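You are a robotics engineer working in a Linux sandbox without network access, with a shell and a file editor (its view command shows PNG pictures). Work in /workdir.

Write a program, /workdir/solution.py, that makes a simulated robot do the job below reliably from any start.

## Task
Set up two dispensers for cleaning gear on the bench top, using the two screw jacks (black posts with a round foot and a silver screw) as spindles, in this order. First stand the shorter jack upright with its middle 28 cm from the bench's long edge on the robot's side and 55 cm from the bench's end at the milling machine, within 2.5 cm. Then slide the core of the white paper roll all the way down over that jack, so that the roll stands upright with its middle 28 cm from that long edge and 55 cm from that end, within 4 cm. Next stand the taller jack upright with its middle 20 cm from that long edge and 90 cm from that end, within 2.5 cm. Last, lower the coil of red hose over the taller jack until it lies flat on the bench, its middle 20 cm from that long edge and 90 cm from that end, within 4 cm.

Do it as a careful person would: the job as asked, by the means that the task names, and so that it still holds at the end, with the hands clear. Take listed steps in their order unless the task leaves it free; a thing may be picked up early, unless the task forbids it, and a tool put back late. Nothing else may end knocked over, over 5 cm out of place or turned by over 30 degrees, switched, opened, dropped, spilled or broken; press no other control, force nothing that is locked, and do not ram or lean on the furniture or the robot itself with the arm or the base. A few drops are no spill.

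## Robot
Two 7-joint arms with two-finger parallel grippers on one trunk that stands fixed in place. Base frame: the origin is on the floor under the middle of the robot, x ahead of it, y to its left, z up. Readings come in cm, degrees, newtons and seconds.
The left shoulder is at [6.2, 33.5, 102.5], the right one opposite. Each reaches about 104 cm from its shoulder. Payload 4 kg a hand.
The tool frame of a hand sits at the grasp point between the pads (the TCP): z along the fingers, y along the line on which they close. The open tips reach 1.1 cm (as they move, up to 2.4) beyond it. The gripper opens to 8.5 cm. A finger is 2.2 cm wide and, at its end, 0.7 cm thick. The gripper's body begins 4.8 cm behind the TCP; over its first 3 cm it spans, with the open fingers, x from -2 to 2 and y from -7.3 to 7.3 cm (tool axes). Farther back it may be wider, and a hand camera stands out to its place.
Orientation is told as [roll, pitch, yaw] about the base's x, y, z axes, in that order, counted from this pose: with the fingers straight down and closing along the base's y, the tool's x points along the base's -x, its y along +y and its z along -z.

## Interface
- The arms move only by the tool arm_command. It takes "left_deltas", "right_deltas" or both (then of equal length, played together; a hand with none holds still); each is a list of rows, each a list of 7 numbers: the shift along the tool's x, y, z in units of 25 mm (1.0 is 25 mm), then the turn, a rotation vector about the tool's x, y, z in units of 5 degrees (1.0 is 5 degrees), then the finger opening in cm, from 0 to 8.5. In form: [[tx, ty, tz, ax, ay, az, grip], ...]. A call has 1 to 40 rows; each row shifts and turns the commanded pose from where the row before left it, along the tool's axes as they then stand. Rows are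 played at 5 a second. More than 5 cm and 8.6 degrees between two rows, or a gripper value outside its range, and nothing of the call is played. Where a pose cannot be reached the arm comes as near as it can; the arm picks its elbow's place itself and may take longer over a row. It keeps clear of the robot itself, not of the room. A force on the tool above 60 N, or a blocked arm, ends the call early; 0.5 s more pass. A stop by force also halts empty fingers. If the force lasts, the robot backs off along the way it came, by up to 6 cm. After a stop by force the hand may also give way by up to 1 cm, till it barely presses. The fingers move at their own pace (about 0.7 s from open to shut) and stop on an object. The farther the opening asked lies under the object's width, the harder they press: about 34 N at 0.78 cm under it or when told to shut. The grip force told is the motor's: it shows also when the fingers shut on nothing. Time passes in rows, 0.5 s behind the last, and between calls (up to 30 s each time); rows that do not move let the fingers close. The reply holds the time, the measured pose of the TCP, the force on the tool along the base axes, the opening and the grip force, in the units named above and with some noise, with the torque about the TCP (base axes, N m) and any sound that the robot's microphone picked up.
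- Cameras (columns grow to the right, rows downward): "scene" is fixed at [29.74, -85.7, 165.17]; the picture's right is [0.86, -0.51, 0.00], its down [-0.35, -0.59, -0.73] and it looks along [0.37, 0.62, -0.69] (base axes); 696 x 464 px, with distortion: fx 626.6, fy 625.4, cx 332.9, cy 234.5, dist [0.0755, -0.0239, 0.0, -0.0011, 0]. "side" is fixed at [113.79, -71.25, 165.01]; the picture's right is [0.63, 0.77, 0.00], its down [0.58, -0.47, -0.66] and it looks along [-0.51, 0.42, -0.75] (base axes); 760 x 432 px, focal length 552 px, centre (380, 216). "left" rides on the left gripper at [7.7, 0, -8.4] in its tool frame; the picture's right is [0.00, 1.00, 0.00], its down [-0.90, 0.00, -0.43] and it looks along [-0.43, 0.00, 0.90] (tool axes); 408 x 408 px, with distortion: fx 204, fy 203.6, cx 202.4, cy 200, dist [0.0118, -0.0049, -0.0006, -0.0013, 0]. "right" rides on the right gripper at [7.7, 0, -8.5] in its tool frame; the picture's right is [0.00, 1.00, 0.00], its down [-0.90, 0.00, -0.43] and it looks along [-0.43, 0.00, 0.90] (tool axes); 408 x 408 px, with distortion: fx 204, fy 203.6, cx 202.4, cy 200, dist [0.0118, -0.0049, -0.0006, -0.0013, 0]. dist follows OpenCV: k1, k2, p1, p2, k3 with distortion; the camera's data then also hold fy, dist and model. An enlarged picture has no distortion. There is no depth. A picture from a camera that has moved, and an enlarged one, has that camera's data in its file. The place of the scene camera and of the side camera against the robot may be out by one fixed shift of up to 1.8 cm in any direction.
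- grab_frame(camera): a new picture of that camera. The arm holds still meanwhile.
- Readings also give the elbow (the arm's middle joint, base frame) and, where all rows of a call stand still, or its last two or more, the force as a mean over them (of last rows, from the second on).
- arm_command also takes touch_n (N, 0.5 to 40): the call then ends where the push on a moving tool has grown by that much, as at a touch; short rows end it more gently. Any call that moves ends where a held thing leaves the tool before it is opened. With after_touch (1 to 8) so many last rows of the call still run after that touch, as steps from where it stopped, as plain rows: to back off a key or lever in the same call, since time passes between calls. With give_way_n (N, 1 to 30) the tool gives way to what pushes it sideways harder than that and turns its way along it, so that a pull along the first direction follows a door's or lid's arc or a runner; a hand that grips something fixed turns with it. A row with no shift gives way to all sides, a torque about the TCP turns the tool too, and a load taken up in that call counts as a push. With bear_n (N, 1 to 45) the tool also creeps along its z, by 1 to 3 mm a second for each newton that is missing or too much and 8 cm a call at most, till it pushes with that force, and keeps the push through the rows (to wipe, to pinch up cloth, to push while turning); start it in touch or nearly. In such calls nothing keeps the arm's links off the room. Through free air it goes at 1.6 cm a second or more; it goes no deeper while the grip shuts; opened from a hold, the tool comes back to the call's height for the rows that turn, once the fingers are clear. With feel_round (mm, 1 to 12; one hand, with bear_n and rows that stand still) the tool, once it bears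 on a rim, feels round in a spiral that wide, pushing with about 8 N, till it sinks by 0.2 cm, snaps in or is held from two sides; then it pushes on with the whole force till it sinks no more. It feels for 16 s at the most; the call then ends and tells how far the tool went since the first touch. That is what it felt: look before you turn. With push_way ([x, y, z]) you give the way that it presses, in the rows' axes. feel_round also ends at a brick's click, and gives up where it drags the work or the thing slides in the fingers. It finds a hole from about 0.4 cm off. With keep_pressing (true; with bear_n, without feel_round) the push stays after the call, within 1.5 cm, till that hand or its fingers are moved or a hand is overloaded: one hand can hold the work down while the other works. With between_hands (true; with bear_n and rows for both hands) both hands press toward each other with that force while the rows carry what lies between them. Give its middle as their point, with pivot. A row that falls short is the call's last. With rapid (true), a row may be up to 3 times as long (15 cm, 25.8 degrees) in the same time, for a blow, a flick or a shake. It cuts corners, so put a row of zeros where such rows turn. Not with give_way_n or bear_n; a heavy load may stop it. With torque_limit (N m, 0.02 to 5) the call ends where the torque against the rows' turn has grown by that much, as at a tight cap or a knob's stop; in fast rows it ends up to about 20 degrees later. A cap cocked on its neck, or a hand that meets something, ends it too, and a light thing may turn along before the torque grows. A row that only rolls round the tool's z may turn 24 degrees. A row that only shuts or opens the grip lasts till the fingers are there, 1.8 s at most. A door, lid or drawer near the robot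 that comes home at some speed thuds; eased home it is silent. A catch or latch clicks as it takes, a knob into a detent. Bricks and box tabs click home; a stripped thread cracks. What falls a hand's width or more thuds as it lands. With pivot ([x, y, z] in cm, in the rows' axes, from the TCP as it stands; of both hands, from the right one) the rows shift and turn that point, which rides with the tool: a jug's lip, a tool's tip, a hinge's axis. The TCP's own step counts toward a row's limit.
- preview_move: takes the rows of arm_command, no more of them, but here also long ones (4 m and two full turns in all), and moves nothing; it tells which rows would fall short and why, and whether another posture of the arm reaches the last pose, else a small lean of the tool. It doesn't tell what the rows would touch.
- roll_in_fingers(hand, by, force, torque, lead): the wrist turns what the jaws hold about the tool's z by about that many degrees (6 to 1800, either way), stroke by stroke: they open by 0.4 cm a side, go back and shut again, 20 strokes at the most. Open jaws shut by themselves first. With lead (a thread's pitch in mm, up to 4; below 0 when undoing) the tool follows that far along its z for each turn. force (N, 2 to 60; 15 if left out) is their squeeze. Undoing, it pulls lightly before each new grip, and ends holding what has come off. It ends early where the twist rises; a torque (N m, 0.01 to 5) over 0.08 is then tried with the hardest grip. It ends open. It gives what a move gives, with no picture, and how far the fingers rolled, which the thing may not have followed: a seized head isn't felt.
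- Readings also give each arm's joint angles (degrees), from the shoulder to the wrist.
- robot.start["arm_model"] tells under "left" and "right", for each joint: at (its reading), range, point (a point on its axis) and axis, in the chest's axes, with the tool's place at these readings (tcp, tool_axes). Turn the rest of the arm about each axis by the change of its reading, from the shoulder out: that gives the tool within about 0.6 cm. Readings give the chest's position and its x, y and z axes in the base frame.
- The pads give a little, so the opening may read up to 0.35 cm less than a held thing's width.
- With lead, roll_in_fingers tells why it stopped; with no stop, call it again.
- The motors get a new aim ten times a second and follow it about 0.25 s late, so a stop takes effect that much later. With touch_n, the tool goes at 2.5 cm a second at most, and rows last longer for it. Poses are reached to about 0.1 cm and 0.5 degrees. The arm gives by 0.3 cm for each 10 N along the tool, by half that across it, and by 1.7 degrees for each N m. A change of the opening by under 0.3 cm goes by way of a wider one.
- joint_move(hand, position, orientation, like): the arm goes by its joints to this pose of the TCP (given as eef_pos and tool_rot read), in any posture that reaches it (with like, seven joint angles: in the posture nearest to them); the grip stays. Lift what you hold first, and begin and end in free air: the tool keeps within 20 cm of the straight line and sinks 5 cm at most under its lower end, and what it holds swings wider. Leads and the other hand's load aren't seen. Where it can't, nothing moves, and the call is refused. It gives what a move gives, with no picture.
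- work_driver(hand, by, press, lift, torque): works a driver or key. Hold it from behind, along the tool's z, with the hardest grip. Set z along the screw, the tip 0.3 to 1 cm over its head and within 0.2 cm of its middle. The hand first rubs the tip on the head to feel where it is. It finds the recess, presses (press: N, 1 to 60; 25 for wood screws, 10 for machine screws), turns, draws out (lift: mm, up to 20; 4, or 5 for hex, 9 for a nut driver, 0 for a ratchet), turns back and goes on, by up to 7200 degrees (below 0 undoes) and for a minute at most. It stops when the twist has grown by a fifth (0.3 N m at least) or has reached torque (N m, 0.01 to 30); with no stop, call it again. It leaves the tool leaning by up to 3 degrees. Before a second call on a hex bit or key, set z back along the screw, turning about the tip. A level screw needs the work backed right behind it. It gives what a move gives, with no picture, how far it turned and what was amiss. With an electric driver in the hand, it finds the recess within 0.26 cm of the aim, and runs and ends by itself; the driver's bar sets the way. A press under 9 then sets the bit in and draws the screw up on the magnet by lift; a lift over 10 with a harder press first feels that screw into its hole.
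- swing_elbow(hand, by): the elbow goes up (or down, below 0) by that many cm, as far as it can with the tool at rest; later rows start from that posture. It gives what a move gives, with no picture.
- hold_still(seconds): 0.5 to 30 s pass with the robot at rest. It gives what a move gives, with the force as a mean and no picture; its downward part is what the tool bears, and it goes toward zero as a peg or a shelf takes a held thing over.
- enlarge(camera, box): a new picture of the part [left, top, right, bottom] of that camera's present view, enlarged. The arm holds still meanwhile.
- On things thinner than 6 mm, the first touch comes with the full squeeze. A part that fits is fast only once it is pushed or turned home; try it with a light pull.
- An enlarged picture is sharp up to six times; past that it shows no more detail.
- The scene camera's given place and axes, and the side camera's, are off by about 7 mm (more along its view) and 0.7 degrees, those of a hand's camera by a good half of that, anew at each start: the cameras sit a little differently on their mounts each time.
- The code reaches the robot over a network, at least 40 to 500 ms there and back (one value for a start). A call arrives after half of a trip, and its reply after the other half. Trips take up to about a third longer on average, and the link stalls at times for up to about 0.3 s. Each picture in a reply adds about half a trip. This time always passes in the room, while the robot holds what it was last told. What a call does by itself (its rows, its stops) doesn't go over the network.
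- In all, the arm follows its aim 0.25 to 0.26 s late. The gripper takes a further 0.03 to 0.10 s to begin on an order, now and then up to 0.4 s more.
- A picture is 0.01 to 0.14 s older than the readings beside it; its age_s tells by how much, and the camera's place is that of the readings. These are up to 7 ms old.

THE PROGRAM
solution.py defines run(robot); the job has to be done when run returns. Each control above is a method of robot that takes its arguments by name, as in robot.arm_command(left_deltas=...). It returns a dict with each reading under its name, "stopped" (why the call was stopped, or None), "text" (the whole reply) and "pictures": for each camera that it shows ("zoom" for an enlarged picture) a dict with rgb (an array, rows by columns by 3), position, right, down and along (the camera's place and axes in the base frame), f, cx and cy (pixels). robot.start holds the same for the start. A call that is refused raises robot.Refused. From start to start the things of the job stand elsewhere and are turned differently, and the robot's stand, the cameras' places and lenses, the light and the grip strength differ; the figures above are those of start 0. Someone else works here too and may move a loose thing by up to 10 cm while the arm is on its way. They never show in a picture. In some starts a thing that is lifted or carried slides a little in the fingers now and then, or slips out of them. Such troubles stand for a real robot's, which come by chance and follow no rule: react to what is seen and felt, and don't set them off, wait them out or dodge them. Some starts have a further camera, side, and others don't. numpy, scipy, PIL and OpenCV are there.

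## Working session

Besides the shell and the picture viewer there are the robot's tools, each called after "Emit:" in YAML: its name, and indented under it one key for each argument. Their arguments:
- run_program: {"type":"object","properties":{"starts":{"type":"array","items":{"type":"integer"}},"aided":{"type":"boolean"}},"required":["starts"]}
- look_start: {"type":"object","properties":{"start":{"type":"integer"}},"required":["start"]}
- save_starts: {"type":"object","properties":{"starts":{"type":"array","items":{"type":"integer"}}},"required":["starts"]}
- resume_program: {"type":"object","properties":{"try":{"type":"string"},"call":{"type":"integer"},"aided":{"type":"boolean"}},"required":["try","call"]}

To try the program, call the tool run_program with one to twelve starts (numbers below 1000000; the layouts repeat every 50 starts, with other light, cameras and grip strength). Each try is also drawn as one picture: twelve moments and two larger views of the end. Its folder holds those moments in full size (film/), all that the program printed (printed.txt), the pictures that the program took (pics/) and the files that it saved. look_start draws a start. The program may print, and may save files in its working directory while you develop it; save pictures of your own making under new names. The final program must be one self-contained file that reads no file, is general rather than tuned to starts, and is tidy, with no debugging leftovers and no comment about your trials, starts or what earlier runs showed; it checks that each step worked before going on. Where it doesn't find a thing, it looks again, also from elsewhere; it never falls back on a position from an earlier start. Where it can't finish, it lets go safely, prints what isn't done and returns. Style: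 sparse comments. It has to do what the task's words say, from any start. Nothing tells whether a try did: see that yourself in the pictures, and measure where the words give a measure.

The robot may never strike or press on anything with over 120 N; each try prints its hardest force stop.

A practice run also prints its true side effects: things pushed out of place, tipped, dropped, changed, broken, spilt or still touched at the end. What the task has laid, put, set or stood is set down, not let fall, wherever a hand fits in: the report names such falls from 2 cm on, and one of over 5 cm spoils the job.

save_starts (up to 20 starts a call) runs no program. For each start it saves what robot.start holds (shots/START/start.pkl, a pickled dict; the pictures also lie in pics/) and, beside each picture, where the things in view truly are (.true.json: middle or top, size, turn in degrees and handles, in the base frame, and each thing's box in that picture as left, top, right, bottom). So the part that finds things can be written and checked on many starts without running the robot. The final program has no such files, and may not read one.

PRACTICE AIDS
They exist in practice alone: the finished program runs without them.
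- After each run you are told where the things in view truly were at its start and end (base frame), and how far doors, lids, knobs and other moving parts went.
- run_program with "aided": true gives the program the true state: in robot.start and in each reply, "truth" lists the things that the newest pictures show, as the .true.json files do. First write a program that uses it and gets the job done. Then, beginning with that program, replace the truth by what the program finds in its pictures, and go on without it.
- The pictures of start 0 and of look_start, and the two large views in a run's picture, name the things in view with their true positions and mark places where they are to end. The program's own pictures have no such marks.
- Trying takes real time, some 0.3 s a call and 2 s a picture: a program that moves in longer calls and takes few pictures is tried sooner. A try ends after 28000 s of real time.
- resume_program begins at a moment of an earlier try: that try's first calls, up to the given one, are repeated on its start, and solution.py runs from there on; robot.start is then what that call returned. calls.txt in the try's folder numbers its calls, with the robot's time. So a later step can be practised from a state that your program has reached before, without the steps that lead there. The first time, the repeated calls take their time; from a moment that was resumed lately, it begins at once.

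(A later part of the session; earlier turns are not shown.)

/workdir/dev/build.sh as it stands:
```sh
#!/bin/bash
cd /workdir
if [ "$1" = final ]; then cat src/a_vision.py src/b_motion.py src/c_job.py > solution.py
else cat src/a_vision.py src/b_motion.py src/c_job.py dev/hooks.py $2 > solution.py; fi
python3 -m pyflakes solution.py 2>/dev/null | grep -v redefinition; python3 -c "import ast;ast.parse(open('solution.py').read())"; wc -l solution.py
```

Emit:
run_program:
  starts: [12,15,18]
  aided: true

```text
start 12: the program ran to its end; ended at 198 s after 94 calls; force stops 0; side effects: none; picture: runs/024_start12/film.png
truly, at the start (base frame, cm): screw jack middle [70.5, -23.0, 75.6], turned 1.0 degrees; steel bench top top [76.5, 0.0, 72.0], turned 180.0 degrees; paper towel roll middle [57.7, -11.2, 83.5], turned 95.0 degrees; screw jack middle [59.5, 13.6, 78.0], turned -31.0 degrees; coiled hose middle [68.0, 32.0, 75.4], turned 180.0 degrees; jack five head middle [59.5, 13.6, 93.0], turned to -0.0 degrees (shut 0.0, open 3600.0); jack five thread middle [59.5, 13.6, 86.3], slid to -0.0 (shut 0.0, open 2.0); jack three head middle [70.5, -23.0, 84.0], turned to -0.0 degrees (shut 0.0, open 3600.0); jack three thread middle [70.5, -23.0, 79.3], slid to -0.0 (shut 0.0, open 2.0); degreaser bottle trigger middle [53.1, 53.9, 90.0], turned to -0.0 degrees (shut 0.0, open 20.0); degreaser bottle middle [56.0, 55.0, 83.2], turned 20.0 degrees
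truly, at the end (base frame, cm): screw jack middle [70.5, -23.0, 75.6], turned 1.0 degrees; steel bench top top [76.5, 0.0, 72.0], turned 180.0 degrees; paper towel roll middle [57.7, -11.2, 83.5], turned 95.0 degrees; screw jack middle [59.7, 15.0, 78.0], turned -54.0 degrees; coiled hose middle [68.0, 32.0, 75.4], turned 180.0 degrees; jack five head middle [59.7, 15.0, 93.0], turned to 1.8 degrees (shut 0.0, open 3600.0); jack five thread middle [59.7, 15.0, 86.3], slid to 0.0 (shut 0.0, open 2.0); jack three head middle [70.5, -23.0, 84.0], turned to -0.0 degrees (shut 0.0, open 3600.0); degreaser bottle trigger middle [53.1, 53.9, 90.0], turned to -0.0 degrees (shut 0.0, open 20.0); jack three thread middle [70.5, -23.0, 79.3], slid to -0.0 (shut 0.0, open 2.0)
truly, parts that move: jack five head turns from 0 (shut) to 3600 (open) degrees: -0 at the start, -0 to 1.8 on the way, 1.8 at the end; jack five thread slides from 0 (shut) to 20 (open) mm: -0 at the start, -0 to -0 on the way, 0 at the end; jack three head turns from 0 (shut) to 3600 (open) degrees: -0 at the start, -0 to -0 on the way, -0 at the end; jack three thread slides from 0 (shut) to 20 (open) mm: -0 at the start, -0 to -0 on the way, -0 at the end; degreaser bottle trigger turns from 0 (shut) to 20 (open) degrees: -0 at the start, -0 to -0 on the way, -0 at the end; vice two front jaw slides from 0 (shut) to 12 (open) mm: 6.1 at the start, 6.1 to 6.1 on the way, 6.1 at the end; program eighteen key slides from 0 (shut) to 2 (open) mm: -0 at the start, -0 to -0 on the way, -0 at the end; program fifteen key slides from 0 (shut) to 2 (open) mm: -0 at the start, -0 to -0 on the way, -0 at the end

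start 15: the program ran to its end; ended at 206 s after 94 calls; force stops 0; side effects: none; picture: runs/024_start15/film.png
truly, at the start (base frame, cm): screw jack middle [61.2, -26.3, 75.6], turned 54.0 degrees; steel bench top top [76.5, 5.0, 72.0], turned 180.0 degrees; paper towel roll middle [74.0, 2.4, 83.5], turned -29.0 degrees; screw jack middle [58.3, 5.9, 78.0], turned -176.0 degrees; coiled hose middle [60.4, 35.6, 75.4], turned 179.0 degrees; jack five head middle [58.3, 5.9, 93.0], turned to -0.0 degrees (shut 0.0, open 3600.0); jack five thread middle [58.3, 5.9, 86.3], slid to -0.0 (shut 0.0, open 2.0); jack three head middle [61.2, -26.3, 84.0], turned to -0.0 degrees (shut 0.0, open 3600.0); jack three thread middle [61.2, -26.3, 79.3], slid to -0.0 (shut 0.0, open 2.0); degreaser bottle trigger middle [53.1, 58.9, 90.0], turned to -0.0 degrees (shut 0.0, open 20.0)
truly, at the end (base frame, cm): screw jack middle [61.2, -26.3, 75.6], turned 54.0 degrees; steel bench top top [76.5, 5.0, 72.0], turned 180.0 degrees; paper towel roll middle [74.0, 2.4, 83.5], turned -29.0 degrees; screw jack middle [57.9, 7.3, 78.0], turned -178.0 degrees; coiled hose middle [60.4, 35.6, 75.4], turned 179.0 degrees; jack five head middle [57.9, 7.3, 93.0], turned to 0.7 degrees (shut 0.0, open 3600.0); jack three head middle [61.2, -26.3, 84.0], turned to -0.0 degrees (shut 0.0, open 3600.0); jack five thread middle [57.9, 7.3, 86.3], slid to 0.0 (shut 0.0, open 2.0); jack three thread middle [61.2, -26.3, 79.3], slid to -0.0 (shut 0.0, open 2.0); program eighteen key middle [70.3, -62.7, 102.2], slid to -0.0 (shut 0.0, open 0.2); program fourteen key middle [72.3, -62.7, 104.5], slid to -0.0 (shut 0.0, open 0.2); program seventeen key middle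 [72.3, -62.7, 102.2], slid to -0.0 (shut 0.0, open 0.2); program thirteen key middle [74.4, -62.7, 104.5], slid to -0.0 (shut 0.0, open 0.2); program sixteen key middle [74.4, -62.7, 102.2], slid to -0.0 (shut 0.0, open 0.2); program six key middle [78.2, -62.7, 104.5], slid to -0.0 (shut 0.0, open 0.2); program nine key middle [78.2, -62.7, 102.2], slid to -0.0 (shut 0.0, open 0.2)
truly, parts that move: jack five head turns from 0 (shut) to 3600 (open) degrees: -0 at the start, -0 to 1 on the way, 0.7 at the end; jack five thread slides from 0 (shut) to 20 (open) mm: -0 at the start, -0 to -0 on the way, 0 at the end; jack three head turns from 0 (shut) to 3600 (open) degrees: -0 at the start, -0 to -0 on the way, -0 at the end; jack three thread slides from 0 (shut) to 20 (open) mm: -0 at the start, -0 to -0 on the way, -0 at the end; degreaser bottle trigger turns from 0 (shut) to 20 (open) degrees: -0 at the start, -0 to -0 on the way, -0 at the end; program eighteen key slides from 0 (shut) to 2 (open) mm: -0 at the start, -0 to -0 on the way, -0 at the end; program fourteen key slides from 0 (shut) to 2 (open) mm: -0 at the start, -0 to -0 on the way, -0 at the end; program seventeen key slides from 0 (shut) to 2 (open) mm: -0 at the start, -0 to -0 on the way, -0 at the end

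start 18: the program ran to its end; ended at 204 s after 88 calls; force stops 0; side effects: none; picture: runs/024_start18/film.png
truly, at the start (base frame, cm): screw jack middle [64.6, -26.9, 75.6], turned -90.0 degrees; steel bench top top [76.5, 0.0, 72.0], turned -180.0 degrees; paper towel roll middle [68.4, -9.5, 83.5], turned 40.0 degrees; screw jack middle [54.0, 5.6, 78.0], turned -179.0 degrees; coiled hose middle [64.7, 27.6, 75.4], turned 164.0 degrees; jack three head middle [64.6, -26.9, 84.0], turned to -0.0 degrees (shut 0.0, open 3600.0); jack five head middle [54.0, 5.6, 93.0], turned to -0.0 degrees (shut 0.0, open 3600.0); jack three thread middle [64.6, -26.9, 79.3], slid to -0.0 (shut 0.0, open 2.0); jack five thread middle [54.0, 5.6, 86.3], slid to -0.0 (shut 0.0, open 2.0); degreaser bottle trigger middle [53.1, 54.0, 90.0], turned to -0.0 degrees (shut 0.0, open 20.0); degreaser bottle middle [56.0, 55.0, 83.2], turned 20.0 degrees
truly, at the end (base frame, cm): screw jack middle [63.9, -27.0, 75.6], turned -85.0 degrees; steel bench top top [76.5, 0.0, 72.0], turned -180.0 degrees; paper towel roll middle [68.4, -9.5, 83.5], turned 40.0 degrees; screw jack middle [54.0, 5.6, 78.0], turned -179.0 degrees; coiled hose middle [64.7, 27.6, 75.4], turned 164.0 degrees; jack five head middle [54.0, 5.6, 93.0], turned to -0.0 degrees (shut 0.0, open 3600.0); jack three head middle [63.9, -27.0, 84.0], turned to -0.0 degrees (shut 0.0, open 3600.0); jack five thread middle [54.0, 5.6, 86.3], slid to -0.0 (shut 0.0, open 2.0); jack three thread middle [63.9, -27.0, 79.3], slid to -0.0 (shut 0.0, open 2.0); degreaser bottle trigger middle [53.1, 54.0, 90.0], turned to -0.0 degrees (shut 0.0, open 20.0)
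truly, parts that move: jack three head turns from 0 (shut) to 3600 (open) degrees: -0 at the start, -0 to 1.3 on the way, -0 at the end; jack five head turns from 0 (shut) to 3600 (open) degrees: -0 at the start, -0 to -0 on the way, -0 at the end; jack three thread slides from 0 (shut) to 20 (open) mm: -0 at the start, -0 to -0 on the way, -0 at the end; jack five thread slides from 0 (shut) to 20 (open) mm: -0 at the start, -0 to -0 on the way, -0 at the end; degreaser bottle trigger turns from 0 (shut) to 20 (open) degrees: -0 at the start, -0 to -0 on the way, -0 at the end; vice two front jaw slides from 0 (shut) to 12 (open) mm: 6.1 at the start, 6.1 to 6.1 on the way, 6.1 at the end; program eighteen key slides from 0 (shut) to 2 (open) mm: -0 at the start, -0 to -0 on the way, -0 at the end; program fifteen key slides from 0 (shut) to 2 (open) mm: -0 at the start, -0 to -0 on the way, -0 at the end
```

```bash
cd /workdir; dev/build.sh
```

```text
1360 solution.py
```

Emit:
run_program:
  starts: [104,106,109,111,112,113,115,116,118,122,123,125]

```text
start 104: the program ran to its end; ended at 370 s after 202 calls; force stops 0; side effects: none; picture: runs/025_start104/film.png
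truly, at the start (base frame, cm): screw jack middle [85.8, -34.3, 75.6], turned -176.0 degrees; steel bench top top [81.5, 0.0, 72.0], turned 180.0 degrees; paper towel roll middle [78.4, -16.4, 83.5], turned -78.0 degrees; screw jack middle [84.2, 1.5, 78.0], turned -20.0 degrees; coiled hose middle [68.6, 27.5, 75.4], turned -80.0 degrees; cycle stop button middle [52.3, -67.9, 112.6], slid to -0.0 (shut 0.0, open 0.4); cycle start button middle [52.3, -68.8, 117.4], slid to -0.0 (shut 0.0, open 0.4); emergency stop button middle [52.5, -67.7, 122.9], slid to 0.0 (shut 0.0, open 0.8); count zero key middle [58.3, -70.0, 120.8], slid to -0.0 (shut 0.0, open 0.2); end key middle [60.7, -69.4, 117.9], slid to -0.0 (shut 0.0, open 0.2); feed dial middle [63.5, -67.9, 113.2], turned to 30.0 degrees (shut -90.0, open 90.0); hold key middle [60.6, -70.0, 120.8], slid to -0.0 (shut 0.0, open 0.2); c lock key middle [58.0, -70.6, 123.7], slid to -0.0 (shut 0.0, open 0.2); rel key middle [63.0, -69.4, 117.7], slid to -0.0 (shut 0.0, open 0.2); a lock key middle [60.3, -70.6, 123.7], slid to -0.0 (shut 0.0, open 0.2); abs key middle [65.3, -69.4, 117.7], slid to -0.0 (shut 0.0, open 0.2)
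truly, at the end (base frame, cm): screw jack middle [82.7, -28.0, 75.6], turned -121.0 degrees; steel bench top top [81.5, 0.0, 72.0], turned 180.0 degrees; paper towel roll middle [82.3, -27.4, 85.4], turned -89.0 degrees; screw jack middle [75.6, 6.8, 78.0], turned -3.0 degrees; coiled hose middle [75.6, 7.9, 75.4], turned -68.0 degrees; jack five head middle [75.6, 6.8, 93.0], turned to 2.7 degrees (shut 0.0, open 3600.0); cycle stop button middle [52.3, -67.9, 112.6], slid to -0.0 (shut 0.0, open 0.4); emergency stop button middle [52.5, -67.7, 122.9], slid to 0.0 (shut 0.0, open 0.8); feed dial middle [63.5, -67.9, 113.2], turned to 30.0 degrees (shut -90.0, open 90.0); degreaser bottle trigger middle [58.1, 53.9, 90.0], turned to -0.0 degrees (shut 0.0, open 20.0); cycle start button middle [52.3, -68.8, 117.4], slid to -0.0 (shut 0.0, open 0.4); jack five thread middle [75.6, 6.8, 86.3], slid to 0.0 (shut 0.0, open 2.0); end key middle [60.7, -69.4, 117.9], slid to -0.0 (shut 0.0, open 0.2); rel key middle [63.0, -69.4, 117.7], slid to -0.0 (shut 0.0, open 0.2); count zero key middle [58.3, -70.0, 120.8], slid to -0.0 (shut 0.0, open 0.2); abs key middle [65.3, -69.4, 117.7], slid to -0.0 (shut 0.0, open 0.2)
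truly, parts that move: cycle stop button slides from 0 (shut) to 4 (open) mm: -0 at the start, -0 to -0 on the way, -0 at the end; cycle start button slides from 0 (shut) to 4 (open) mm: -0 at the start, -0 to -0 on the way, -0 at the end; emergency stop button slides from 0 (shut) to 8 (open) mm: 0 at the start, 0 to 0 on the way, 0 at the end; count zero key slides from 0 (shut) to 2 (open) mm: -0 at the start, -0 to -0 on the way, -0 at the end; end key slides from 0 (shut) to 2 (open) mm: -0 at the start, -0 to -0 on the way, -0 at the end; feed dial turns from -90 (shut) to 90 (open) degrees: 30 at the start, 30 to 30 on the way, 30 at the end; hold key slides from 0 (shut) to 2 (open) mm: -0 at the start, -0 to -0 on the way, -0 at the end; c lock key slides from 0 (shut) to 2 (open) mm: -0 at the start, -0 to -0 on the way, -0 at the end

start 106: the program ran to its end; ended at 322 s after 151 calls; force stops 0; side effects: none; picture: runs/025_start106/film.png
truly, at the start (base frame, cm): screw jack middle [71.3, -20.4, 75.6], turned 123.0 degrees; steel bench top top [76.5, 5.0, 72.0], turned -180.0 degrees; paper towel roll middle [66.8, 5.9, 83.5], turned 51.0 degrees; screw jack middle [54.0, -7.1, 78.0], turned 150.0 degrees; coiled hose middle [62.8, 33.5, 75.4], turned -15.0 degrees; jack five head middle [54.0, -7.1, 93.0], turned to -0.0 degrees (shut 0.0, open 3600.0); jack five thread middle [54.0, -7.1, 86.3], slid to -0.0 (shut 0.0, open 2.0); jack three head middle [71.3, -20.4, 84.0], turned to -0.0 degrees (shut 0.0, open 3600.0); jack three thread middle [71.3, -20.4, 79.3], slid to -0.0 (shut 0.0, open 2.0)
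truly, at the end (base frame, cm): screw jack middle [78.1, -22.8, 75.6], turned 120.0 degrees; steel bench top top [76.5, 5.0, 72.0], turned -180.0 degrees; paper towel roll middle [77.6, -22.2, 85.4], turned 22.0 degrees; screw jack middle [69.9, 12.3, 78.0], turned -178.0 degrees; coiled hose middle [70.2, 12.5, 75.4], turned -13.0 degrees; jack five head middle [69.9, 12.3, 93.0], turned to 0.2 degrees (shut 0.0, open 3600.0); jack five thread middle [69.9, 12.3, 86.3], slid to 0.0 (shut 0.0, open 2.0); jack three head middle [78.1, -22.8, 84.0], turned to -0.0 degrees (shut 0.0, open 3600.0); degreaser bottle trigger middle [53.1, 59.0, 90.0], turned to -0.0 degrees (shut 0.0, open 20.0); jack three thread middle [78.1, -22.8, 79.3], slid to -0.0 (shut 0.0, open 2.0)
truly, parts that move: jack five head turns from 0 (shut) to 3600 (open) degrees: -0 at the start, -0 to 0.2 on the way, 0.2 at the end; jack five thread slides from 0 (shut) to 20 (open) mm: -0 at the start, -0 to -0 on the way, 0 at the end; jack three head turns from 0 (shut) to 3600 (open) degrees: -0 at the start, -0 to -0 on the way, -0 at the end; jack three thread slides from 0 (shut) to 20 (open) mm: -0 at the start, -0 to -0 on the way, -0 at the end; degreaser bottle trigger turns from 0 (shut) to 20 (open) degrees: -0 at the start, -0 to -0 on the way, -0 at the end; program seven key slides from 0 (shut) to 2 (open) mm: -0 at the start, -0 to -0 on the way, -0 at the end; program eighteen key slides from 0 (shut) to 2 (open) mm: -0 at the start, -0 to -0 on the way, -0 at the end; program fifteen key slides from 0 (shut) to 2 (open) mm: -0 at the start, -0 to -0 on the way, -0 at the end

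start 109: the program ran to its end; ended at 349 s after 173 calls; force stops 0; side effects: none; picture: runs/025_start109/film.png
truly, at the start (base frame, cm): screw jack middle [60.5, -30.3, 75.6], turned -157.0 degrees; steel bench top top [76.5, -5.0, 72.0], turned -180.0 degrees; paper towel roll middle [73.4, 4.4, 83.5], turned 64.0 degrees; screw jack middle [57.9, 5.4, 78.0], turned -33.0 degrees; coiled hose middle [69.2, 26.3, 75.4], turned -180.0 degrees; jack five head middle [57.9, 5.4, 93.0], turned to -0.0 degrees (shut 0.0, open 3600.0); jack three head middle [60.5, -30.3, 84.0], turned to -0.0 degrees (shut 0.0, open 3600.0); jack five thread middle [57.9, 5.4, 86.3], slid to -0.0 (shut 0.0, open 2.0); jack three thread middle [60.5, -30.3, 79.3], slid to -0.0 (shut 0.0, open 2.0); degreaser bottle trigger middle [53.1, 49.0, 90.0], turned to -0.0 degrees (shut 0.0, open 20.0); degreaser bottle middle [56.0, 50.0, 83.2], turned 20.0 degrees
truly, at the end (base frame, cm): screw jack middle [78.0, -32.7, 75.6], turned -156.0 degrees; steel bench top top [76.5, -5.0, 72.0], turned -180.0 degrees; paper towel roll middle [77.7, -32.3, 85.5], turned 34.0 degrees; screw jack middle [70.1, 2.3, 78.0], turned -30.0 degrees; coiled hose middle [70.8, 0.9, 75.4], turned 171.0 degrees; jack five head middle [70.1, 2.3, 93.0], turned to 0.0 degrees (shut 0.0, open 3600.0); degreaser bottle trigger middle [53.1, 49.0, 90.0], turned to -0.0 degrees (shut 0.0, open 20.0); jack three head middle [78.0, -32.7, 84.0], turned to 0.1 degrees (shut 0.0, open 3600.0); jack five thread middle [70.1, 2.3, 86.3], slid to 0.0 (shut 0.0, open 2.0); jack three thread middle [78.0, -32.7, 79.3], slid to 0.0 (shut 0.0, open 2.0); degreaser bottle middle [56.0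, 50.0, 83.2], turned 20.0 degrees
truly, parts that move: jack five head turns from 0 (shut) to 3600 (open) degrees: -0 at the start, -0 to -0 on the way, 0 at the end; jack three head turns from 0 (shut) to 3600 (open) degrees: -0 at the start, -0 to 0.1 on the way, 0.1 at the end; jack five thread slides from 0 (shut) to 20 (open) mm: -0 at the start, -0 to -0 on the way, 0 at the end; jack three thread slides from 0 (shut) to 20 (open) mm: -0 at the start, -0 to -0 on the way, 0 at the end; degreaser bottle trigger turns from 0 (shut) to 20 (open) degrees: -0 at the start, -0 to -0 on the way, -0 at the end; vice two front jaw slides from 0 (shut) to 12 (open) mm: 6.1 at the start, 6.1 to 6.1 on the way, 6.1 at the end; vice two screw turns from 0 (shut) to 1800 (open) degrees: 885 at the start, 885 to 885 on the way, 885 at the end; vice two rear jaw slides from 0 (shut) to 12 (open) mm: 6.1 at the start, 6.1 to 6.1 on the way, 6.1 at the end

start 111: the program ran to its end; ended at 336 s after 153 calls; force stops 0; side effects: none; picture: runs/025_start111/film.png
truly, at the start (base frame, cm): screw jack middle [67.5, -43.2, 75.6], turned -88.0 degrees; steel bench top top [76.5, 5.0, 72.0], turned -180.0 degrees; paper towel roll middle [79.4, -5.2, 83.5], turned 53.0 degrees; screw jack middle [58.2, -12.4, 78.0], turned -175.0 degrees; coiled hose middle [63.7, 36.2, 75.4], turned -3.0 degrees; cycle stop button middle [47.3, -62.9, 112.6], slid to -0.0 (shut 0.0, open 0.4); feed dial middle [58.5, -62.9, 113.2], turned to 30.0 degrees (shut -90.0, open 90.0); jack five head middle [58.2, -12.4, 93.0], turned to -0.0 degrees (shut 0.0, open 3600.0); jack five thread middle [58.2, -12.4, 86.3], slid to -0.0 (shut 0.0, open 2.0); jack three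 head middle [67.5, -43.2, 84.0], turned to -0.0 degrees (shut 0.0, open 3600.0); jack three thread middle [67.5, -43.2, 79.3], slid to -0.0 (shut 0.0, open 2.0); degreaser bottle trigger middle [53.1, 59.0, 90.0], turned to -0.0 degrees (shut 0.0, open 20.0)
truly, at the end (base frame, cm): screw jack middle [78.2, -22.8, 75.6], turned -71.0 degrees; steel bench top top [76.5, 5.0, 72.0], turned -180.0 degrees; paper towel roll middle [77.7, -22.6, 85.5], turned 44.0 degrees; screw jack middle [70.1, 12.0, 78.0], turned -162.0 degrees; coiled hose middle [70.7, 11.4, 75.4], turned -12.0 degrees; jack five head middle [70.1, 12.0, 93.0], turned to 0.3 degrees (shut 0.0, open 3600.0); feed dial middle [58.5, -62.9, 113.2], turned to 30.0 degrees (shut -90.0, open 90.0); cycle stop button middle [47.3, -62.9, 112.6], slid to -0.0 (shut 0.0, open 0.4); jack five thread middle [70.1, 12.0, 86.3], slid to 0.0 (shut 0.0, open 2.0); jack three head middle [78.2, -22.8, 84.0], turned to 0.2 degrees (shut 0.0, open 3600.0); degreaser bottle trigger middle [53.1, 59.0, 90.0], turned to -0.0 degrees (shut 0.0, open 20.0); jack three thread middle [78.2, -22.8, 79.3], slid to 0.0 (shut 0.0, open 2.0)
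truly, parts that move: cycle stop button slides from 0 (shut) to 4 (open) mm: -0 at the start, -0 to -0 on the way, -0 at the end; feed dial turns from -90 (shut) to 90 (open) degrees: 30 at the start, 30 to 30 on the way, 30 at the end; jack five head turns from 0 (shut) to 3600 (open) degrees: -0 at the start, -0 to 0.3 on the way, 0.3 at the end; jack five thread slides from 0 (shut) to 20 (open) mm: -0 at the start, -0 to -0 on the way, 0 at the end; jack three head turns from 0 (shut) to 3600 (open) degrees: -0 at the start, -0 to 0.2 on the way, 0.2 at the end; jack three thread slides from 0 (shut) to 20 (open) mm: -0 at the start, -0 to -0 on the way, 0 at the end; degreaser bottle trigger turns from 0 (shut) to 20 (open) degrees: -0 at the start, -0 to -0 on the way, -0 at the end; program seven key slides from 0 (shut) to 2 (open) mm: -0 at the start, -0 to -0 on the way, -0 at the end

start 112: the program ran to its end; ended at 356 s after 172 calls; force stops 0; side effects: none; picture: runs/025_start112/film.png
truly, at the start (base frame, cm): screw jack middle [70.5, -23.0, 75.6], turned 1.0 degrees; steel bench top top [76.5, 0.0, 72.0], turned 180.0 degrees; paper towel roll middle [57.7, -11.2, 83.5], turned 95.0 degrees; screw jack middle [59.5, 13.6, 78.0], turned -31.0 degrees; coiled hose middle [68.0, 32.0, 75.4], turned 180.0 degrees; jack five head middle [59.5, 13.6, 93.0], turned to -0.0 degrees (shut 0.0, open 3600.0); jack five thread middle [59.5, 13.6, 86.3], slid to -0.0 (shut 0.0, open 2.0); jack three head middle [70.5, -23.0, 84.0], turned to -0.0 degrees (shut 0.0, open 3600.0); jack three thread middle [70.5, -23.0, 79.3], slid to -0.0 (shut 0.0, open 2.0); degreaser bottle middle [56.0, 55.0, 83.2], turned 20.0 degrees
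truly, at the end (base frame, cm): screw jack middle [78.0, -28.1, 75.6], turned -63.0 degrees; steel bench top top [76.5, 0.0, 72.0], turned 180.0 degrees; paper towel roll middle [78.0, -27.8, 85.5], turned 75.0 degrees; screw jack middle [70.0, 6.9, 78.0], turned -34.0 degrees; coiled hose middle [70.1, 7.7, 75.4], turned -177.0 degrees; jack five head middle [70.0, 6.9, 93.0], turned to 0.4 degrees (shut 0.0, open 3600.0); jack five thread middle [70.0, 6.9, 86.3], slid to 0.0 (shut 0.0, open 2.0); jack three head middle [78.0, -28.1, 84.0], turned to 0.0 degrees (shut 0.0, open 3600.0); degreaser bottle trigger middle [53.1, 53.9, 90.0], turned to -0.0 degrees (shut 0.0, open 20.0); program fifteen key middle [70.3, -67.7, 104.5], slid to -0.0 (shut 0.0, open 0.2); program eighteen key middle [70.3, -67.7, 102.2], slid to -0.0 (shut 0.0, open 0.2); program fourteen key middle [72.3, -67.7, 104.5], slid to -0.0 (shut 0.0, open 0.2); program seventeen key middle [72.3, -67.7, 102.2], slid to -0.0 (shut 0.0, open 0.2); program thirteen key middle [74.4, -67.7, 104.5], slid to -0.0 (shut 0.0, open 0.2); program sixteen key middle [74.4, -67.7, 102.2], slid to -0.0 (shut 0.0, open 0.2)
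truly, parts that move: jack five head turns from 0 (shut) to 3600 (open) degrees: -0 at the start, -0 to 0.4 on the way, 0.4 at the end; jack five thread slides from 0 (shut) to 20 (open) mm: -0 at the start, -0 to -0 on the way, 0 at the end; jack three head turns from 0 (shut) to 3600 (open) degrees: -0 at the start, -0 to -0 on the way, 0 at the end; jack three thread slides from 0 (shut) to 20 (open) mm: -0 at the start, -0 to -0 on the way, -0 at the end; program fifteen key slides from 0 (shut) to 2 (open) mm: -0 at the start, -0 to -0 on the way, -0 at the end; program eighteen key slides from 0 (shut) to 2 (open) mm: -0 at the start, -0 to -0 on the way, -0 at the end; program fourteen key slides from 0 (shut) to 2 (open) mm: -0 at the start, -0 to -0 on the way, -0 at the end; program seventeen key slides from 0 (shut) to 2 (open) mm: -0 at the start, -0 to -0 on the way, -0 at the end

start 113: the program ran to its end; ended at 329 s after 158 calls; force stops 0; side effects: none; picture: runs/025_start113/film.png
truly, at the start (base frame, cm): screw jack middle [62.7, -30.8, 75.6], turned 115.0 degrees; steel bench top top [76.5, 5.0, 72.0], turned 180.0 degrees; paper towel roll middle [68.7, -0.1, 83.5], turned -116.0 degrees; screw jack middle [53.5, -4.0, 78.0], turned -174.0 degrees; coiled hose middle [65.1, 29.7, 75.4], turned 91.0 degrees; jack five head middle [53.5, -4.0, 93.0], turned to -0.0 degrees (shut 0.0, open 3600.0); jack three head middle [62.7, -30.8, 84.0], turned to -0.0 degrees (shut 0.0, open 3600.0); jack five thread middle [53.5, -4.0, 86.3], slid to -0.0 (shut 0.0, open 2.0); jack three thread middle [62.7, -30.8, 79.3], slid to -0.0 (shut 0.0, open 2.0); degreaser bottle trigger middle [53.1, 58.9, 90.0], turned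 to -0.0 degrees (shut 0.0, open 20.0)
truly, at the end (base frame, cm): screw jack middle [78.0, -23.1, 75.6], turned 116.0 degrees; steel bench top top [76.5, 5.0, 72.0], turned 180.0 degrees; paper towel roll middle [78.0, -22.7, 85.5], turned -138.0 degrees; screw jack middle [70.1, 11.7, 78.0], turned -155.0 degrees; coiled hose middle [70.6, 11.6, 75.4], turned 97.0 degrees; jack five head middle [70.1, 11.7, 93.0], turned to 0.1 degrees (shut 0.0, open 3600.0); jack five thread middle [70.1, 11.7, 86.3], slid to 0.0 (shut 0.0, open 2.0); jack three head middle [78.0, -23.1, 84.0], turned to -0.0 degrees (shut 0.0, open 3600.0); degreaser bottle trigger middle [53.1, 58.9, 90.0], turned to -0.0 degrees (shut 0.0, open 20.0); jack three thread middle [78.0, -23.1, 79.3], slid to -0.0 (shut 0.0, open 2.0)
truly, parts that move: jack five head turns from 0 (shut) to 3600 (open) degrees: -0 at the start, -0 to 0.2 on the way, 0.1 at the end; jack three head turns from 0 (shut) to 3600 (open) degrees: -0 at the start, -0 to 0.1 on the way, -0 at the end; jack five thread slides from 0 (shut) to 20 (open) mm: -0 at the start, -0 to -0 on the way, 0 at the end; jack three thread slides from 0 (shut) to 20 (open) mm: -0 at the start, -0 to -0 on the way, -0 at the end; degreaser bottle trigger turns from 0 (shut) to 20 (open) degrees: -0 at the start, -0 to -0 on the way, -0 at the end; program seven key slides from 0 (shut) to 2 (open) mm: -0 at the start, -0 to -0 on the way, -0 at the end; program eighteen key slides from 0 (shut) to 2 (open) mm: -0 at the start, -0 to -0 on the way, -0 at the end; program fifteen key slides from 0 (shut) to 2 (open) mm: -0 at the start, -0 to -0 on the way, -0 at the end

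start 115: the program ran to its end; ended at 330 s after 160 calls; force stops 0; side effects: none; picture: runs/025_start115/film.png
truly, at the start (base frame, cm): screw jack middle [61.2, -26.3, 75.6], turned 54.0 degrees; steel bench top top [76.5, 5.0, 72.0], turned 180.0 degrees; paper towel roll middle [74.0, 2.4, 83.5], turned -29.0 degrees; screw jack middle [58.3, 5.9, 78.0], turned -176.0 degrees; coiled hose middle [60.4, 35.6, 75.4], turned 179.0 degrees; jack five head middle [58.3, 5.9, 93.0], turned to -0.0 degrees (shut 0.0, open 3600.0); jack five thread middle [58.3, 5.9, 86.3], slid to -0.0 (shut 0.0, open 2.0); jack three head middle [61.2, -26.3, 84.0], turned to -0.0 degrees (shut 0.0, open 3600.0); jack three thread middle [61.2, -26.3, 79.3], slid to -0.0 (shut 0.0, open 2.0); degreaser bottle trigger middle [53.1, 58.9, 90.0], turned to -0.0 degrees (shut 0.0, open 20.0)
truly, at the end (base frame, cm): screw jack middle [78.0, -23.4, 75.6], turned 49.0 degrees; steel bench top top [76.5, 5.0, 72.0], turned 180.0 degrees; paper towel roll middle [78.0, -23.0, 85.5], turned -41.0 degrees; screw jack middle [70.1, 11.9, 78.0], turned -168.0 degrees; coiled hose middle [70.6, 11.0, 75.4], turned 172.0 degrees; jack five head middle [70.1, 11.9, 93.0], turned to 0.0 degrees (shut 0.0, open 3600.0); jack five thread middle [70.1, 11.9, 86.3], slid to -0.0 (shut 0.0, open 2.0); jack three head middle [78.0, -23.4, 84.0], turned to 0.0 degrees (shut 0.0, open 3600.0); jack three thread middle [78.0, -23.4, 79.3], slid to -0.0 (shut 0.0, open 2.0); degreaser bottle trigger middle [53.1, 58.9, 90.0], turned to -0.0 degrees (shut 0.0, open 20.0)
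truly, parts that move: jack five head turns from 0 (shut) to 3600 (open) degrees: -0 at the start, -0 to -0 on the way, 0 at the end; jack five thread slides from 0 (shut) to 20 (open) mm: -0 at the start, -0 to -0 on the way, -0 at the end; jack three head turns from 0 (shut) to 3600 (open) degrees: -0 at the start, -0 to -0 on the way, 0 at the end; jack three thread slides from 0 (shut) to 20 (open) mm: -0 at the start, -0 to -0 on the way, -0 at the end; degreaser bottle trigger turns from 0 (shut) to 20 (open) degrees: -0 at the start, -0 to -0 on the way, -0 at the end; program eight key slides from 0 (shut) to 2 (open) mm: -0 at the start, -0 to -0 on the way, -0 at the end; program seven key slides from 0 (shut) to 2 (open) mm: -0 at the start, -0 to -0 on the way, -0 at the end; program eighteen key slides from 0 (shut) to 2 (open) mm: -0 at the start, -0 to -0 on the way, -0 at the end

start 116: the program ran to its end; ended at 396 s after 196 calls; force stops 0; side effects: none; picture: runs/025_start116/film.png
truly, at the start (base frame, cm): screw jack middle [62.9, -43.8, 75.6], turned -153.0 degrees; steel bench top top [76.5, -5.0, 72.0], turned 180.0 degrees; paper towel roll middle [59.9, -18.9, 83.5], turned 26.0 degrees; screw jack middle [55.4, -3.6, 78.0], turned 169.0 degrees; coiled hose middle [66.5, 26.1, 75.4], turned -76.0 degrees; jack five head middle [55.4, -3.6, 93.0], turned to -0.0 degrees (shut 0.0, open 3600.0); jack five thread middle [55.4, -3.6, 86.3], slid to -0.0 (shut 0.0, open 2.0); jack three head middle [62.9, -43.8, 84.0], turned to -0.0 degrees (shut 0.0, open 3600.0); jack three thread middle [62.9, -43.8, 79.3], slid to -0.0 (shut 0.0, open 2.0); cycle stop button middle [47.3, -72.9, 112.6], slid to -0.0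 (shut 0.0, open 0.4); feed dial middle [58.5, -72.9, 113.2], turned to 30.0 degrees (shut -90.0, open 90.0)
truly, at the end (base frame, cm): screw jack middle [78.0, -32.8, 75.6], turned -140.0 degrees; steel bench top top [76.5, -5.0, 72.0], turned 180.0 degrees; paper towel roll middle [77.9, -32.3, 85.5], turned 9.0 degrees; screw jack middle [70.1, 2.2, 78.0], turned 169.0 degrees; coiled hose middle [70.3, 2.9, 75.4], turned -71.0 degrees; jack five head middle [70.1, 2.2, 93.0], turned to 0.1 degrees (shut 0.0, open 3600.0); degreaser bottle trigger middle [53.1, 48.9, 90.0], turned to -0.0 degrees (shut 0.0, open 20.0); jack three head middle [78.0, -32.8, 84.0], turned to 0.2 degrees (shut 0.0, open 3600.0); jack five thread middle [70.1, 2.2, 86.3], slid to 0.0 (shut 0.0, open 2.0); jack three thread middle [78.0, -32.8, 79.3], slid to 0.0 (shut 0.0, open 2.0); feed dial middle [58.5, -72.9, 113.2], turned to 30.0 degrees (shut -90.0, open 90.0); degreaser bottle middle [56.0, 50.0, 83.2], turned 20.0 degrees; cycle stop button middle [47.3, -72.9, 112.6], slid to -0.0 (shut 0.0, open 0.4); mode dial middle [67.0, -72.8, 112.8], turned to 60.0 degrees (shut -60.0, open 60.0)
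truly, parts that move: jack five head turns from 0 (shut) to 3600 (open) degrees: -0 at the start, -0 to 0.5 on the way, 0.1 at the end; jack five thread slides from 0 (shut) to 20 (open) mm: -0 at the start, -0 to -0 on the way, 0 at the end; jack three head turns from 0 (shut) to 3600 (open) degrees: -0 at the start, -0 to 0.2 on the way, 0.2 at the end; jack three thread slides from 0 (shut) to 20 (open) mm: -0 at the start, -0 to -0 on the way, 0 at the end; cycle stop button slides from 0 (shut) to 4 (open) mm: -0 at the start, -0 to -0 on the way, -0 at the end; feed dial turns from -90 (shut) to 90 (open) degrees: 30 at the start, 30 to 30 on the way, 30 at the end; mode dial turns from -60 (shut) to 60 (open) degrees: 60 at the start, 60 to 60 on the way, 60 at the end; degreaser bottle trigger turns from 0 (shut) to 20 (open) degrees: -0 at the start, -0 to -0 on the way, -0 at the end

start 118: the program ran to its end; ended at 310 s after 154 calls; force stops 0; side effects: none; picture: runs/025_start118/film.png
truly, at the start (base frame, cm): screw jack middle [64.6, -26.9, 75.6], turned -90.0 degrees; steel bench top top [76.5, 0.0, 72.0], turned 180.0 degrees; paper towel roll middle [68.4, -9.5, 83.5], turned 40.0 degrees; screw jack middle [54.0, 5.6, 78.0], turned -179.0 degrees; coiled hose middle [64.7, 27.6, 75.4], turned 164.0 degrees; jack three head middle [64.6, -26.9, 84.0], turned to -0.0 degrees (shut 0.0, open 3600.0); jack five head middle [54.0, 5.6, 93.0], turned to -0.0 degrees (shut 0.0, open 3600.0); jack three thread middle [64.6, -26.9, 79.3], slid to -0.0 (shut 0.0, open 2.0); jack five thread middle [54.0, 5.6, 86.3], slid to -0.0 (shut 0.0, open 2.0); degreaser bottle trigger middle [53.1, 53.9, 90.0], turned to -0.0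 degrees (shut 0.0, open 20.0); program eighteen key middle [70.3, -67.7, 102.2], slid to -0.0 (shut 0.0, open 0.2); program fifteen key middle [70.3, -67.7, 104.5], slid to -0.0 (shut 0.0, open 0.2); program seventeen key middle [72.3, -67.7, 102.2], slid to -0.0 (shut 0.0, open 0.2); program fourteen key middle [72.3, -67.7, 104.5], slid to -0.0 (shut 0.0, open 0.2); program sixteen key middle [74.4, -67.7, 102.2], slid to -0.0 (shut 0.0, open 0.2); program thirteen key middle [74.4, -67.7, 104.5], slid to -0.0 (shut 0.0, open 0.2)
truly, at the end (base frame, cm): screw jack middle [78.2, -27.9, 75.6], turned -91.0 degrees; steel bench top top [76.5, 0.0, 72.0], turned 180.0 degrees; paper towel roll middle [77.9, -27.2, 85.4], turned 23.0 degrees; screw jack middle [70.1, 7.1, 78.0], turned 176.0 degrees; coiled hose middle [70.7, 7.1, 75.4], turned 167.0 degrees; jack five head middle [70.1, 7.1, 93.0], turned to 1.3 degrees (shut 0.0, open 3600.0); jack five thread middle [70.1, 7.1, 86.3], slid to 0.0 (shut 0.0, open 2.0); jack three head middle [78.2, -27.9, 84.0], turned to 0.0 degrees (shut 0.0, open 3600.0); degreaser bottle trigger middle [53.1, 53.9, 90.0], turned to -0.0 degrees (shut 0.0, open 20.0); program fifteen key middle [70.3, -67.7, 104.5], slid to -0.0 (shut 0.0, open 0.2); jack three thread middle [78.2, -27.9, 79.3], slid to 0.0 (shut 0.0, open 2.0); program eighteen key middle [70.3, -67.7, 102.2], slid to -0.0 (shut 0.0, open 0.2); program fourteen key middle [72.3, -67.7, 104.5], slid to -0.0 (shut 0.0, open 0.2); program seventeen key middle [72.3, -67.7, 102.2], slid to -0.0 (shut 0.0, open 0.2); program thirteen key middle [74.4, -67.7, 104.5], slid to -0.0 (shut 0.0, open 0.2); program sixteen key middle [74.4, -67.7, 102.2], slid to -0.0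 (shut 0.0, open 0.2)
truly, parts that move: jack three head turns from 0 (shut) to 3600 (open) degrees: -0 at the start, -0 to -0 on the way, 0 at the end; jack five head turns from 0 (shut) to 3600 (open) degrees: -0 at the start, -0 to 1.5 on the way, 1.3 at the end; jack three thread slides from 0 (shut) to 20 (open) mm: -0 at the start, -0 to -0 on the way, 0 at the end; jack five thread slides from 0 (shut) to 20 (open) mm: -0 at the start, -0 to -0 on the way, 0 at the end; degreaser bottle trigger turns from 0 (shut) to 20 (open) degrees: -0 at the start, -0 to -0 on the way, -0 at the end; program eighteen key slides from 0 (shut) to 2 (open) mm: -0 at the start, -0 to -0 on the way, -0 at the end; program fifteen key slides from 0 (shut) to 2 (open) mm: -0 at the start, -0 to -0 on the way, -0 at the end; program seventeen key slides from 0 (shut) to 2 (open) mm: -0 at the start, -0 to -0 on the way, -0 at the end

start 122: the program ran to its end; ended at 314 s after 151 calls; force stops 0; side effects: none; picture: runs/025_start122/film.png
truly, at the start (base frame, cm): screw jack middle [64.6, -26.2, 75.6], turned 23.0 degrees; steel bench top top [81.5, 0.0, 72.0], turned -180.0 degrees; paper towel roll middle [82.4, -15.1, 83.5], turned 147.0 degrees; screw jack middle [58.9, 8.0, 78.0], turned 140.0 degrees; coiled hose middle [67.1, 30.3, 75.4], turned 168.0 degrees; jack three head middle [64.6, -26.2, 84.0], turned to -0.0 degrees (shut 0.0, open 3600.0); jack five head middle [58.9, 8.0, 93.0], turned to -0.0 degrees (shut 0.0, open 3600.0); jack three thread middle [64.6, -26.2, 79.3], slid to -0.0 (shut 0.0, open 2.0); jack five thread middle [58.9, 8.0, 86.3], slid to -0.0 (shut 0.0, open 2.0); degreaser bottle trigger middle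 [58.1, 54.0, 90.0], turned to -0.0 degrees (shut 0.0, open 20.0); degreaser bottle middle [61.0, 55.0, 83.2], turned 20.0 degrees
truly, at the end (base frame, cm): screw jack middle [83.0, -27.9, 75.6], turned 61.0 degrees; paper towel roll middle [83.1, -27.6, 85.5], turned 144.0 degrees; screw jack middle [75.0, 6.8, 78.0], turned 145.0 degrees; coiled hose middle [74.4, 6.0, 75.4], turned 164.0 degrees; jack five head middle [75.0, 6.8, 93.0], turned to -0.0 degrees (shut 0.0, open 3600.0); jack five thread middle [75.0, 6.8, 86.3], slid to -0.0 (shut 0.0, open 2.0); degreaser bottle trigger middle [58.1, 54.0, 90.0], turned to -0.0 degrees (shut 0.0, open 20.0); jack three head middle [83.0, -27.9, 84.0], turned to 0.0 degrees (shut 0.0, open 3600.0)
truly, parts that move: jack three head turns from 0 (shut) to 3600 (open) degrees: -0 at the start, -0 to 0.1 on the way, 0 at the end; jack five head turns from 0 (shut) to 3600 (open) degrees: -0 at the start, -0 to -0 on the way, -0 at the end; jack three thread slides from 0 (shut) to 20 (open) mm: -0 at the start, -0 to -0 on the way, -0 at the end; jack five thread slides from 0 (shut) to 20 (open) mm: -0 at the start, -0 to -0 on the way, -0 at the end; degreaser bottle trigger turns from 0 (shut) to 20 (open) degrees: -0 at the start, -0 to -0 on the way, -0 at the end; program eighteen key slides from 0 (shut) to 2 (open) mm: -0 at the start, -0 to -0 on the way, -0 at the end; program seventeen key slides from 0 (shut) to 2 (open) mm: -0 at the start, -0 to -0 on the way, -0 at the end; program sixteen key slides from 0 (shut) to 2 (open) mm: -0 at the start, -0 to -0 on the way, -0 at the end

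start 123: the program ran to its end; ended at 377 s after 205 calls; force stops 0; side effects: none; picture: runs/025_start123/film.png
truly, at the start (base frame, cm): screw jack middle [72.4, -40.8, 75.6], turned 131.0 degrees; steel bench top top [76.5, -5.0, 72.0], turned 180.0 degrees; paper towel roll middle [75.2, -17.5, 83.5], turned -153.0 degrees; screw jack middle [57.4, -12.5, 78.0], turned -88.0 degrees; coiled hose middle [61.5, 22.4, 75.4], turned -91.0 degrees; jack five head middle [57.4, -12.5, 93.0], turned to -0.0 degrees (shut 0.0, open 3600.0); jack five thread middle [57.4, -12.5, 86.3], slid to -0.0 (shut 0.0, open 2.0); jack three head middle [72.4, -40.8, 84.0], turned to -0.0 degrees (shut 0.0, open 3600.0); jack three thread middle [72.4, -40.8, 79.3], slid to -0.0 (shut 0.0, open 2.0); degreaser bottle trigger middle [53.1, 48.9, 90.0], turned to -0.0 degrees (shut 0.0, open 20.0); feed dial middle [58.5, -72.9, 113.2], turned to 30.0 degrees (shut -90.0, open 90.0); cycle stop button middle [47.3, -72.9, 112.6], slid to -0.0 (shut 0.0, open 0.4)
truly, at the end (base frame, cm): screw jack middle [78.2, -33.1, 75.6], turned 171.0 degrees; steel bench top top [76.5, -5.0, 72.0], turned 180.0 degrees; paper towel roll middle [78.1, -32.5, 85.5], turned -168.0 degrees; screw jack middle [70.0, 2.0, 78.0], turned -71.0 degrees; coiled hose middle [70.5, 2.1, 75.4], turned -71.0 degrees; jack five head middle [70.0, 2.0, 93.0], turned to 0.0 degrees (shut 0.0, open 3600.0); degreaser bottle trigger middle [53.1, 48.9, 90.0], turned to -0.0 degrees (shut 0.0, open 20.0); jack three head middle [78.2, -33.1, 84.0], turned to 0.0 degrees (shut 0.0, open 3600.0); jack five thread middle [70.0, 2.0, 86.3], slid to -0.0 (shut 0.0, open 2.0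); jack three thread middle [78.2, -33.1, 79.3], slid to 0.0 (shut 0.0, open 2.0); feed dial middle [58.5, -72.9, 113.2], turned to 30.0 degrees (shut -90.0, open 90.0); degreaser bottle middle [56.0, 50.0, 83.2], turned 20.0 degrees; cycle stop button middle [47.3, -72.9, 112.6], slid to -0.0 (shut 0.0, open 0.4); end key middle [55.7, -74.4, 117.9], slid to -0.0 (shut 0.0, open 0.2); rel key middle [58.0, -74.4, 117.7], slid to -0.0 (shut 0.0, open 0.2); abs key middle [60.3, -74.4, 117.7], slid to -0.0 (shut 0.0, open 0.2)
truly, parts that move: jack five head turns from 0 (shut) to 3600 (open) degrees: -0 at the start, -0 to 0.1 on the way, 0 at the end; jack five thread slides from 0 (shut) to 20 (open) mm: -0 at the start, -0 to -0 on the way, -0 at the end; jack three head turns from 0 (shut) to 3600 (open) degrees: -0 at the start, -0 to -0 on the way, 0 at the end; jack three thread slides from 0 (shut) to 20 (open) mm: -0 at the start, -0 to -0 on the way, 0 at the end; degreaser bottle trigger turns from 0 (shut) to 20 (open) degrees: -0 at the start, -0 to -0 on the way, -0 at the end; feed dial turns from -90 (shut) to 90 (open) degrees: 30 at the start, 30 to 30 on the way, 30 at the end; cycle stop button slides from 0 (shut) to 4 (open) mm: -0 at the start, -0 to -0 on the way, -0 at the end; end key slides from 0 (shut) to 2 (open) mm: -0 at the start, -0 to -0 on the way, -0 at the end

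start 125: the program ran to its end; ended at 391 s after 173 calls; force stops 0; side effects: none; picture: runs/025_start125/film.png
truly, at the start (base frame, cm): screw jack middle [71.0, -41.9, 75.6], turned 100.0 degrees; steel bench top top [76.5, 0.0, 72.0], turned 180.0 degrees; paper towel roll middle [59.4, -15.1, 83.5], turned 51.0 degrees; screw jack middle [53.2, -1.2, 78.0], turned -62.0 degrees; coiled hose middle [61.5, 34.9, 75.4], turned -94.0 degrees; jack five head middle [53.2, -1.2, 93.0], turned to -0.0 degrees (shut 0.0, open 3600.0); jack five thread middle [53.2, -1.2, 86.3], slid to -0.0 (shut 0.0, open 2.0); jack three head middle [71.0, -41.9, 84.0], turned to -0.0 degrees (shut 0.0, open 3600.0); jack three thread middle [71.0, -41.9, 79.3], slid to -0.0 (shut 0.0, open 2.0)
truly, at the end (base frame, cm): screw jack middle [78.2, -27.8, 75.6], turned 105.0 degrees; steel bench top top [76.5, 0.0, 72.0], turned 180.0 degrees; paper towel roll middle [77.9, -27.1, 85.4], turned 36.0 degrees; screw jack middle [69.9, 6.9, 78.0], turned -49.0 degrees; coiled hose middle [69.8, 8.0, 75.4], turned -90.0 degrees; jack five head middle [69.9, 6.9, 93.0], turned to -0.0 degrees (shut 0.0, open 3600.0); jack five thread middle [69.9, 6.9, 86.3], slid to -0.0 (shut 0.0, open 2.0); jack three head middle [78.2, -27.8, 84.0], turned to 0.5 degrees (shut 0.0, open 3600.0); degreaser bottle trigger middle [53.1, 53.9, 90.0], turned to -0.0 degrees (shut 0.0, open 20.0); program twelve key middle [70.3, -67.8, 106.8], slid to -0.0 (shut 0.0, open 0.2); program fifteen key middle [70.3, -67.7, 104.5], slid to -0.0 (shut 0.0, open 0.2); program eleven key middle [72.3, -67.8, 106.8], slid to -0.0 (shut 0.0, open 0.2); jack three thread middle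 [78.2, -27.8, 79.3], slid to 0.0 (shut 0.0, open 2.0); program eighteen key middle [70.3, -67.7, 102.2], slid to -0.0 (shut 0.0, open 0.2); program fourteen key middle [72.3, -67.7, 104.5], slid to -0.0 (shut 0.0, open 0.2); program ten key middle [74.4, -67.8, 106.8], slid to -0.0 (shut 0.0, open 0.2)
truly, parts that move: jack five head turns from 0 (shut) to 3600 (open) degrees: -0 at the start, -0 to -0 on the way, -0 at the end; jack five thread slides from 0 (shut) to 20 (open) mm: -0 at the start, -0 to -0 on the way, -0 at the end; jack three head turns from 0 (shut) to 3600 (open) degrees: -0 at the start, -0 to 0.5 on the way, 0.5 at the end; jack three thread slides from 0 (shut) to 20 (open) mm: -0 at the start, -0 to -0 on the way, 0 at the end; program twelve key slides from 0 (shut) to 2 (open) mm: -0 at the start, -0 to -0 on the way, -0 at the end; program fifteen key slides from 0 (shut) to 2 (open) mm: -0 at the start, -0 to -0 on the way, -0 at the end; program eleven key slides from 0 (shut) to 2 (open) mm: -0 at the start, -0 to -0 on the way, -0 at the end; program eighteen key slides from 0 (shut) to 2 (open) mm: -0 at the start, -0 to -0 on the way, -0 at the end
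```

```bash
cd /workdir; python3 dev/ev.py 025
```

```text
104 370 [tall #109l13 z93 row2: the load touched something] [tall #134l13 z93 row3: the load touched something]
106 322 
109 349 [short #35r13 z93: the short jack isn't where it was]
111 336 
112 356 [short #35r12 z93: the short jack isn't where it was]
113 329 
115 329 snag(#83r27 z102 row4)
116 396 [ #23r7 z101: the short jack wasn't found] [short #57r13 z93: the short jack isn't where it was]
118 310 [paper #90l15 z115: it found no way there; nothing moved]
122 313 
123 377 [hose #137l28 z79 row2: the load touched something] [hose #163l28 z80 row3: the load touched something]
125 390 [ #23r7 z101: the short jack wasn't found]
```

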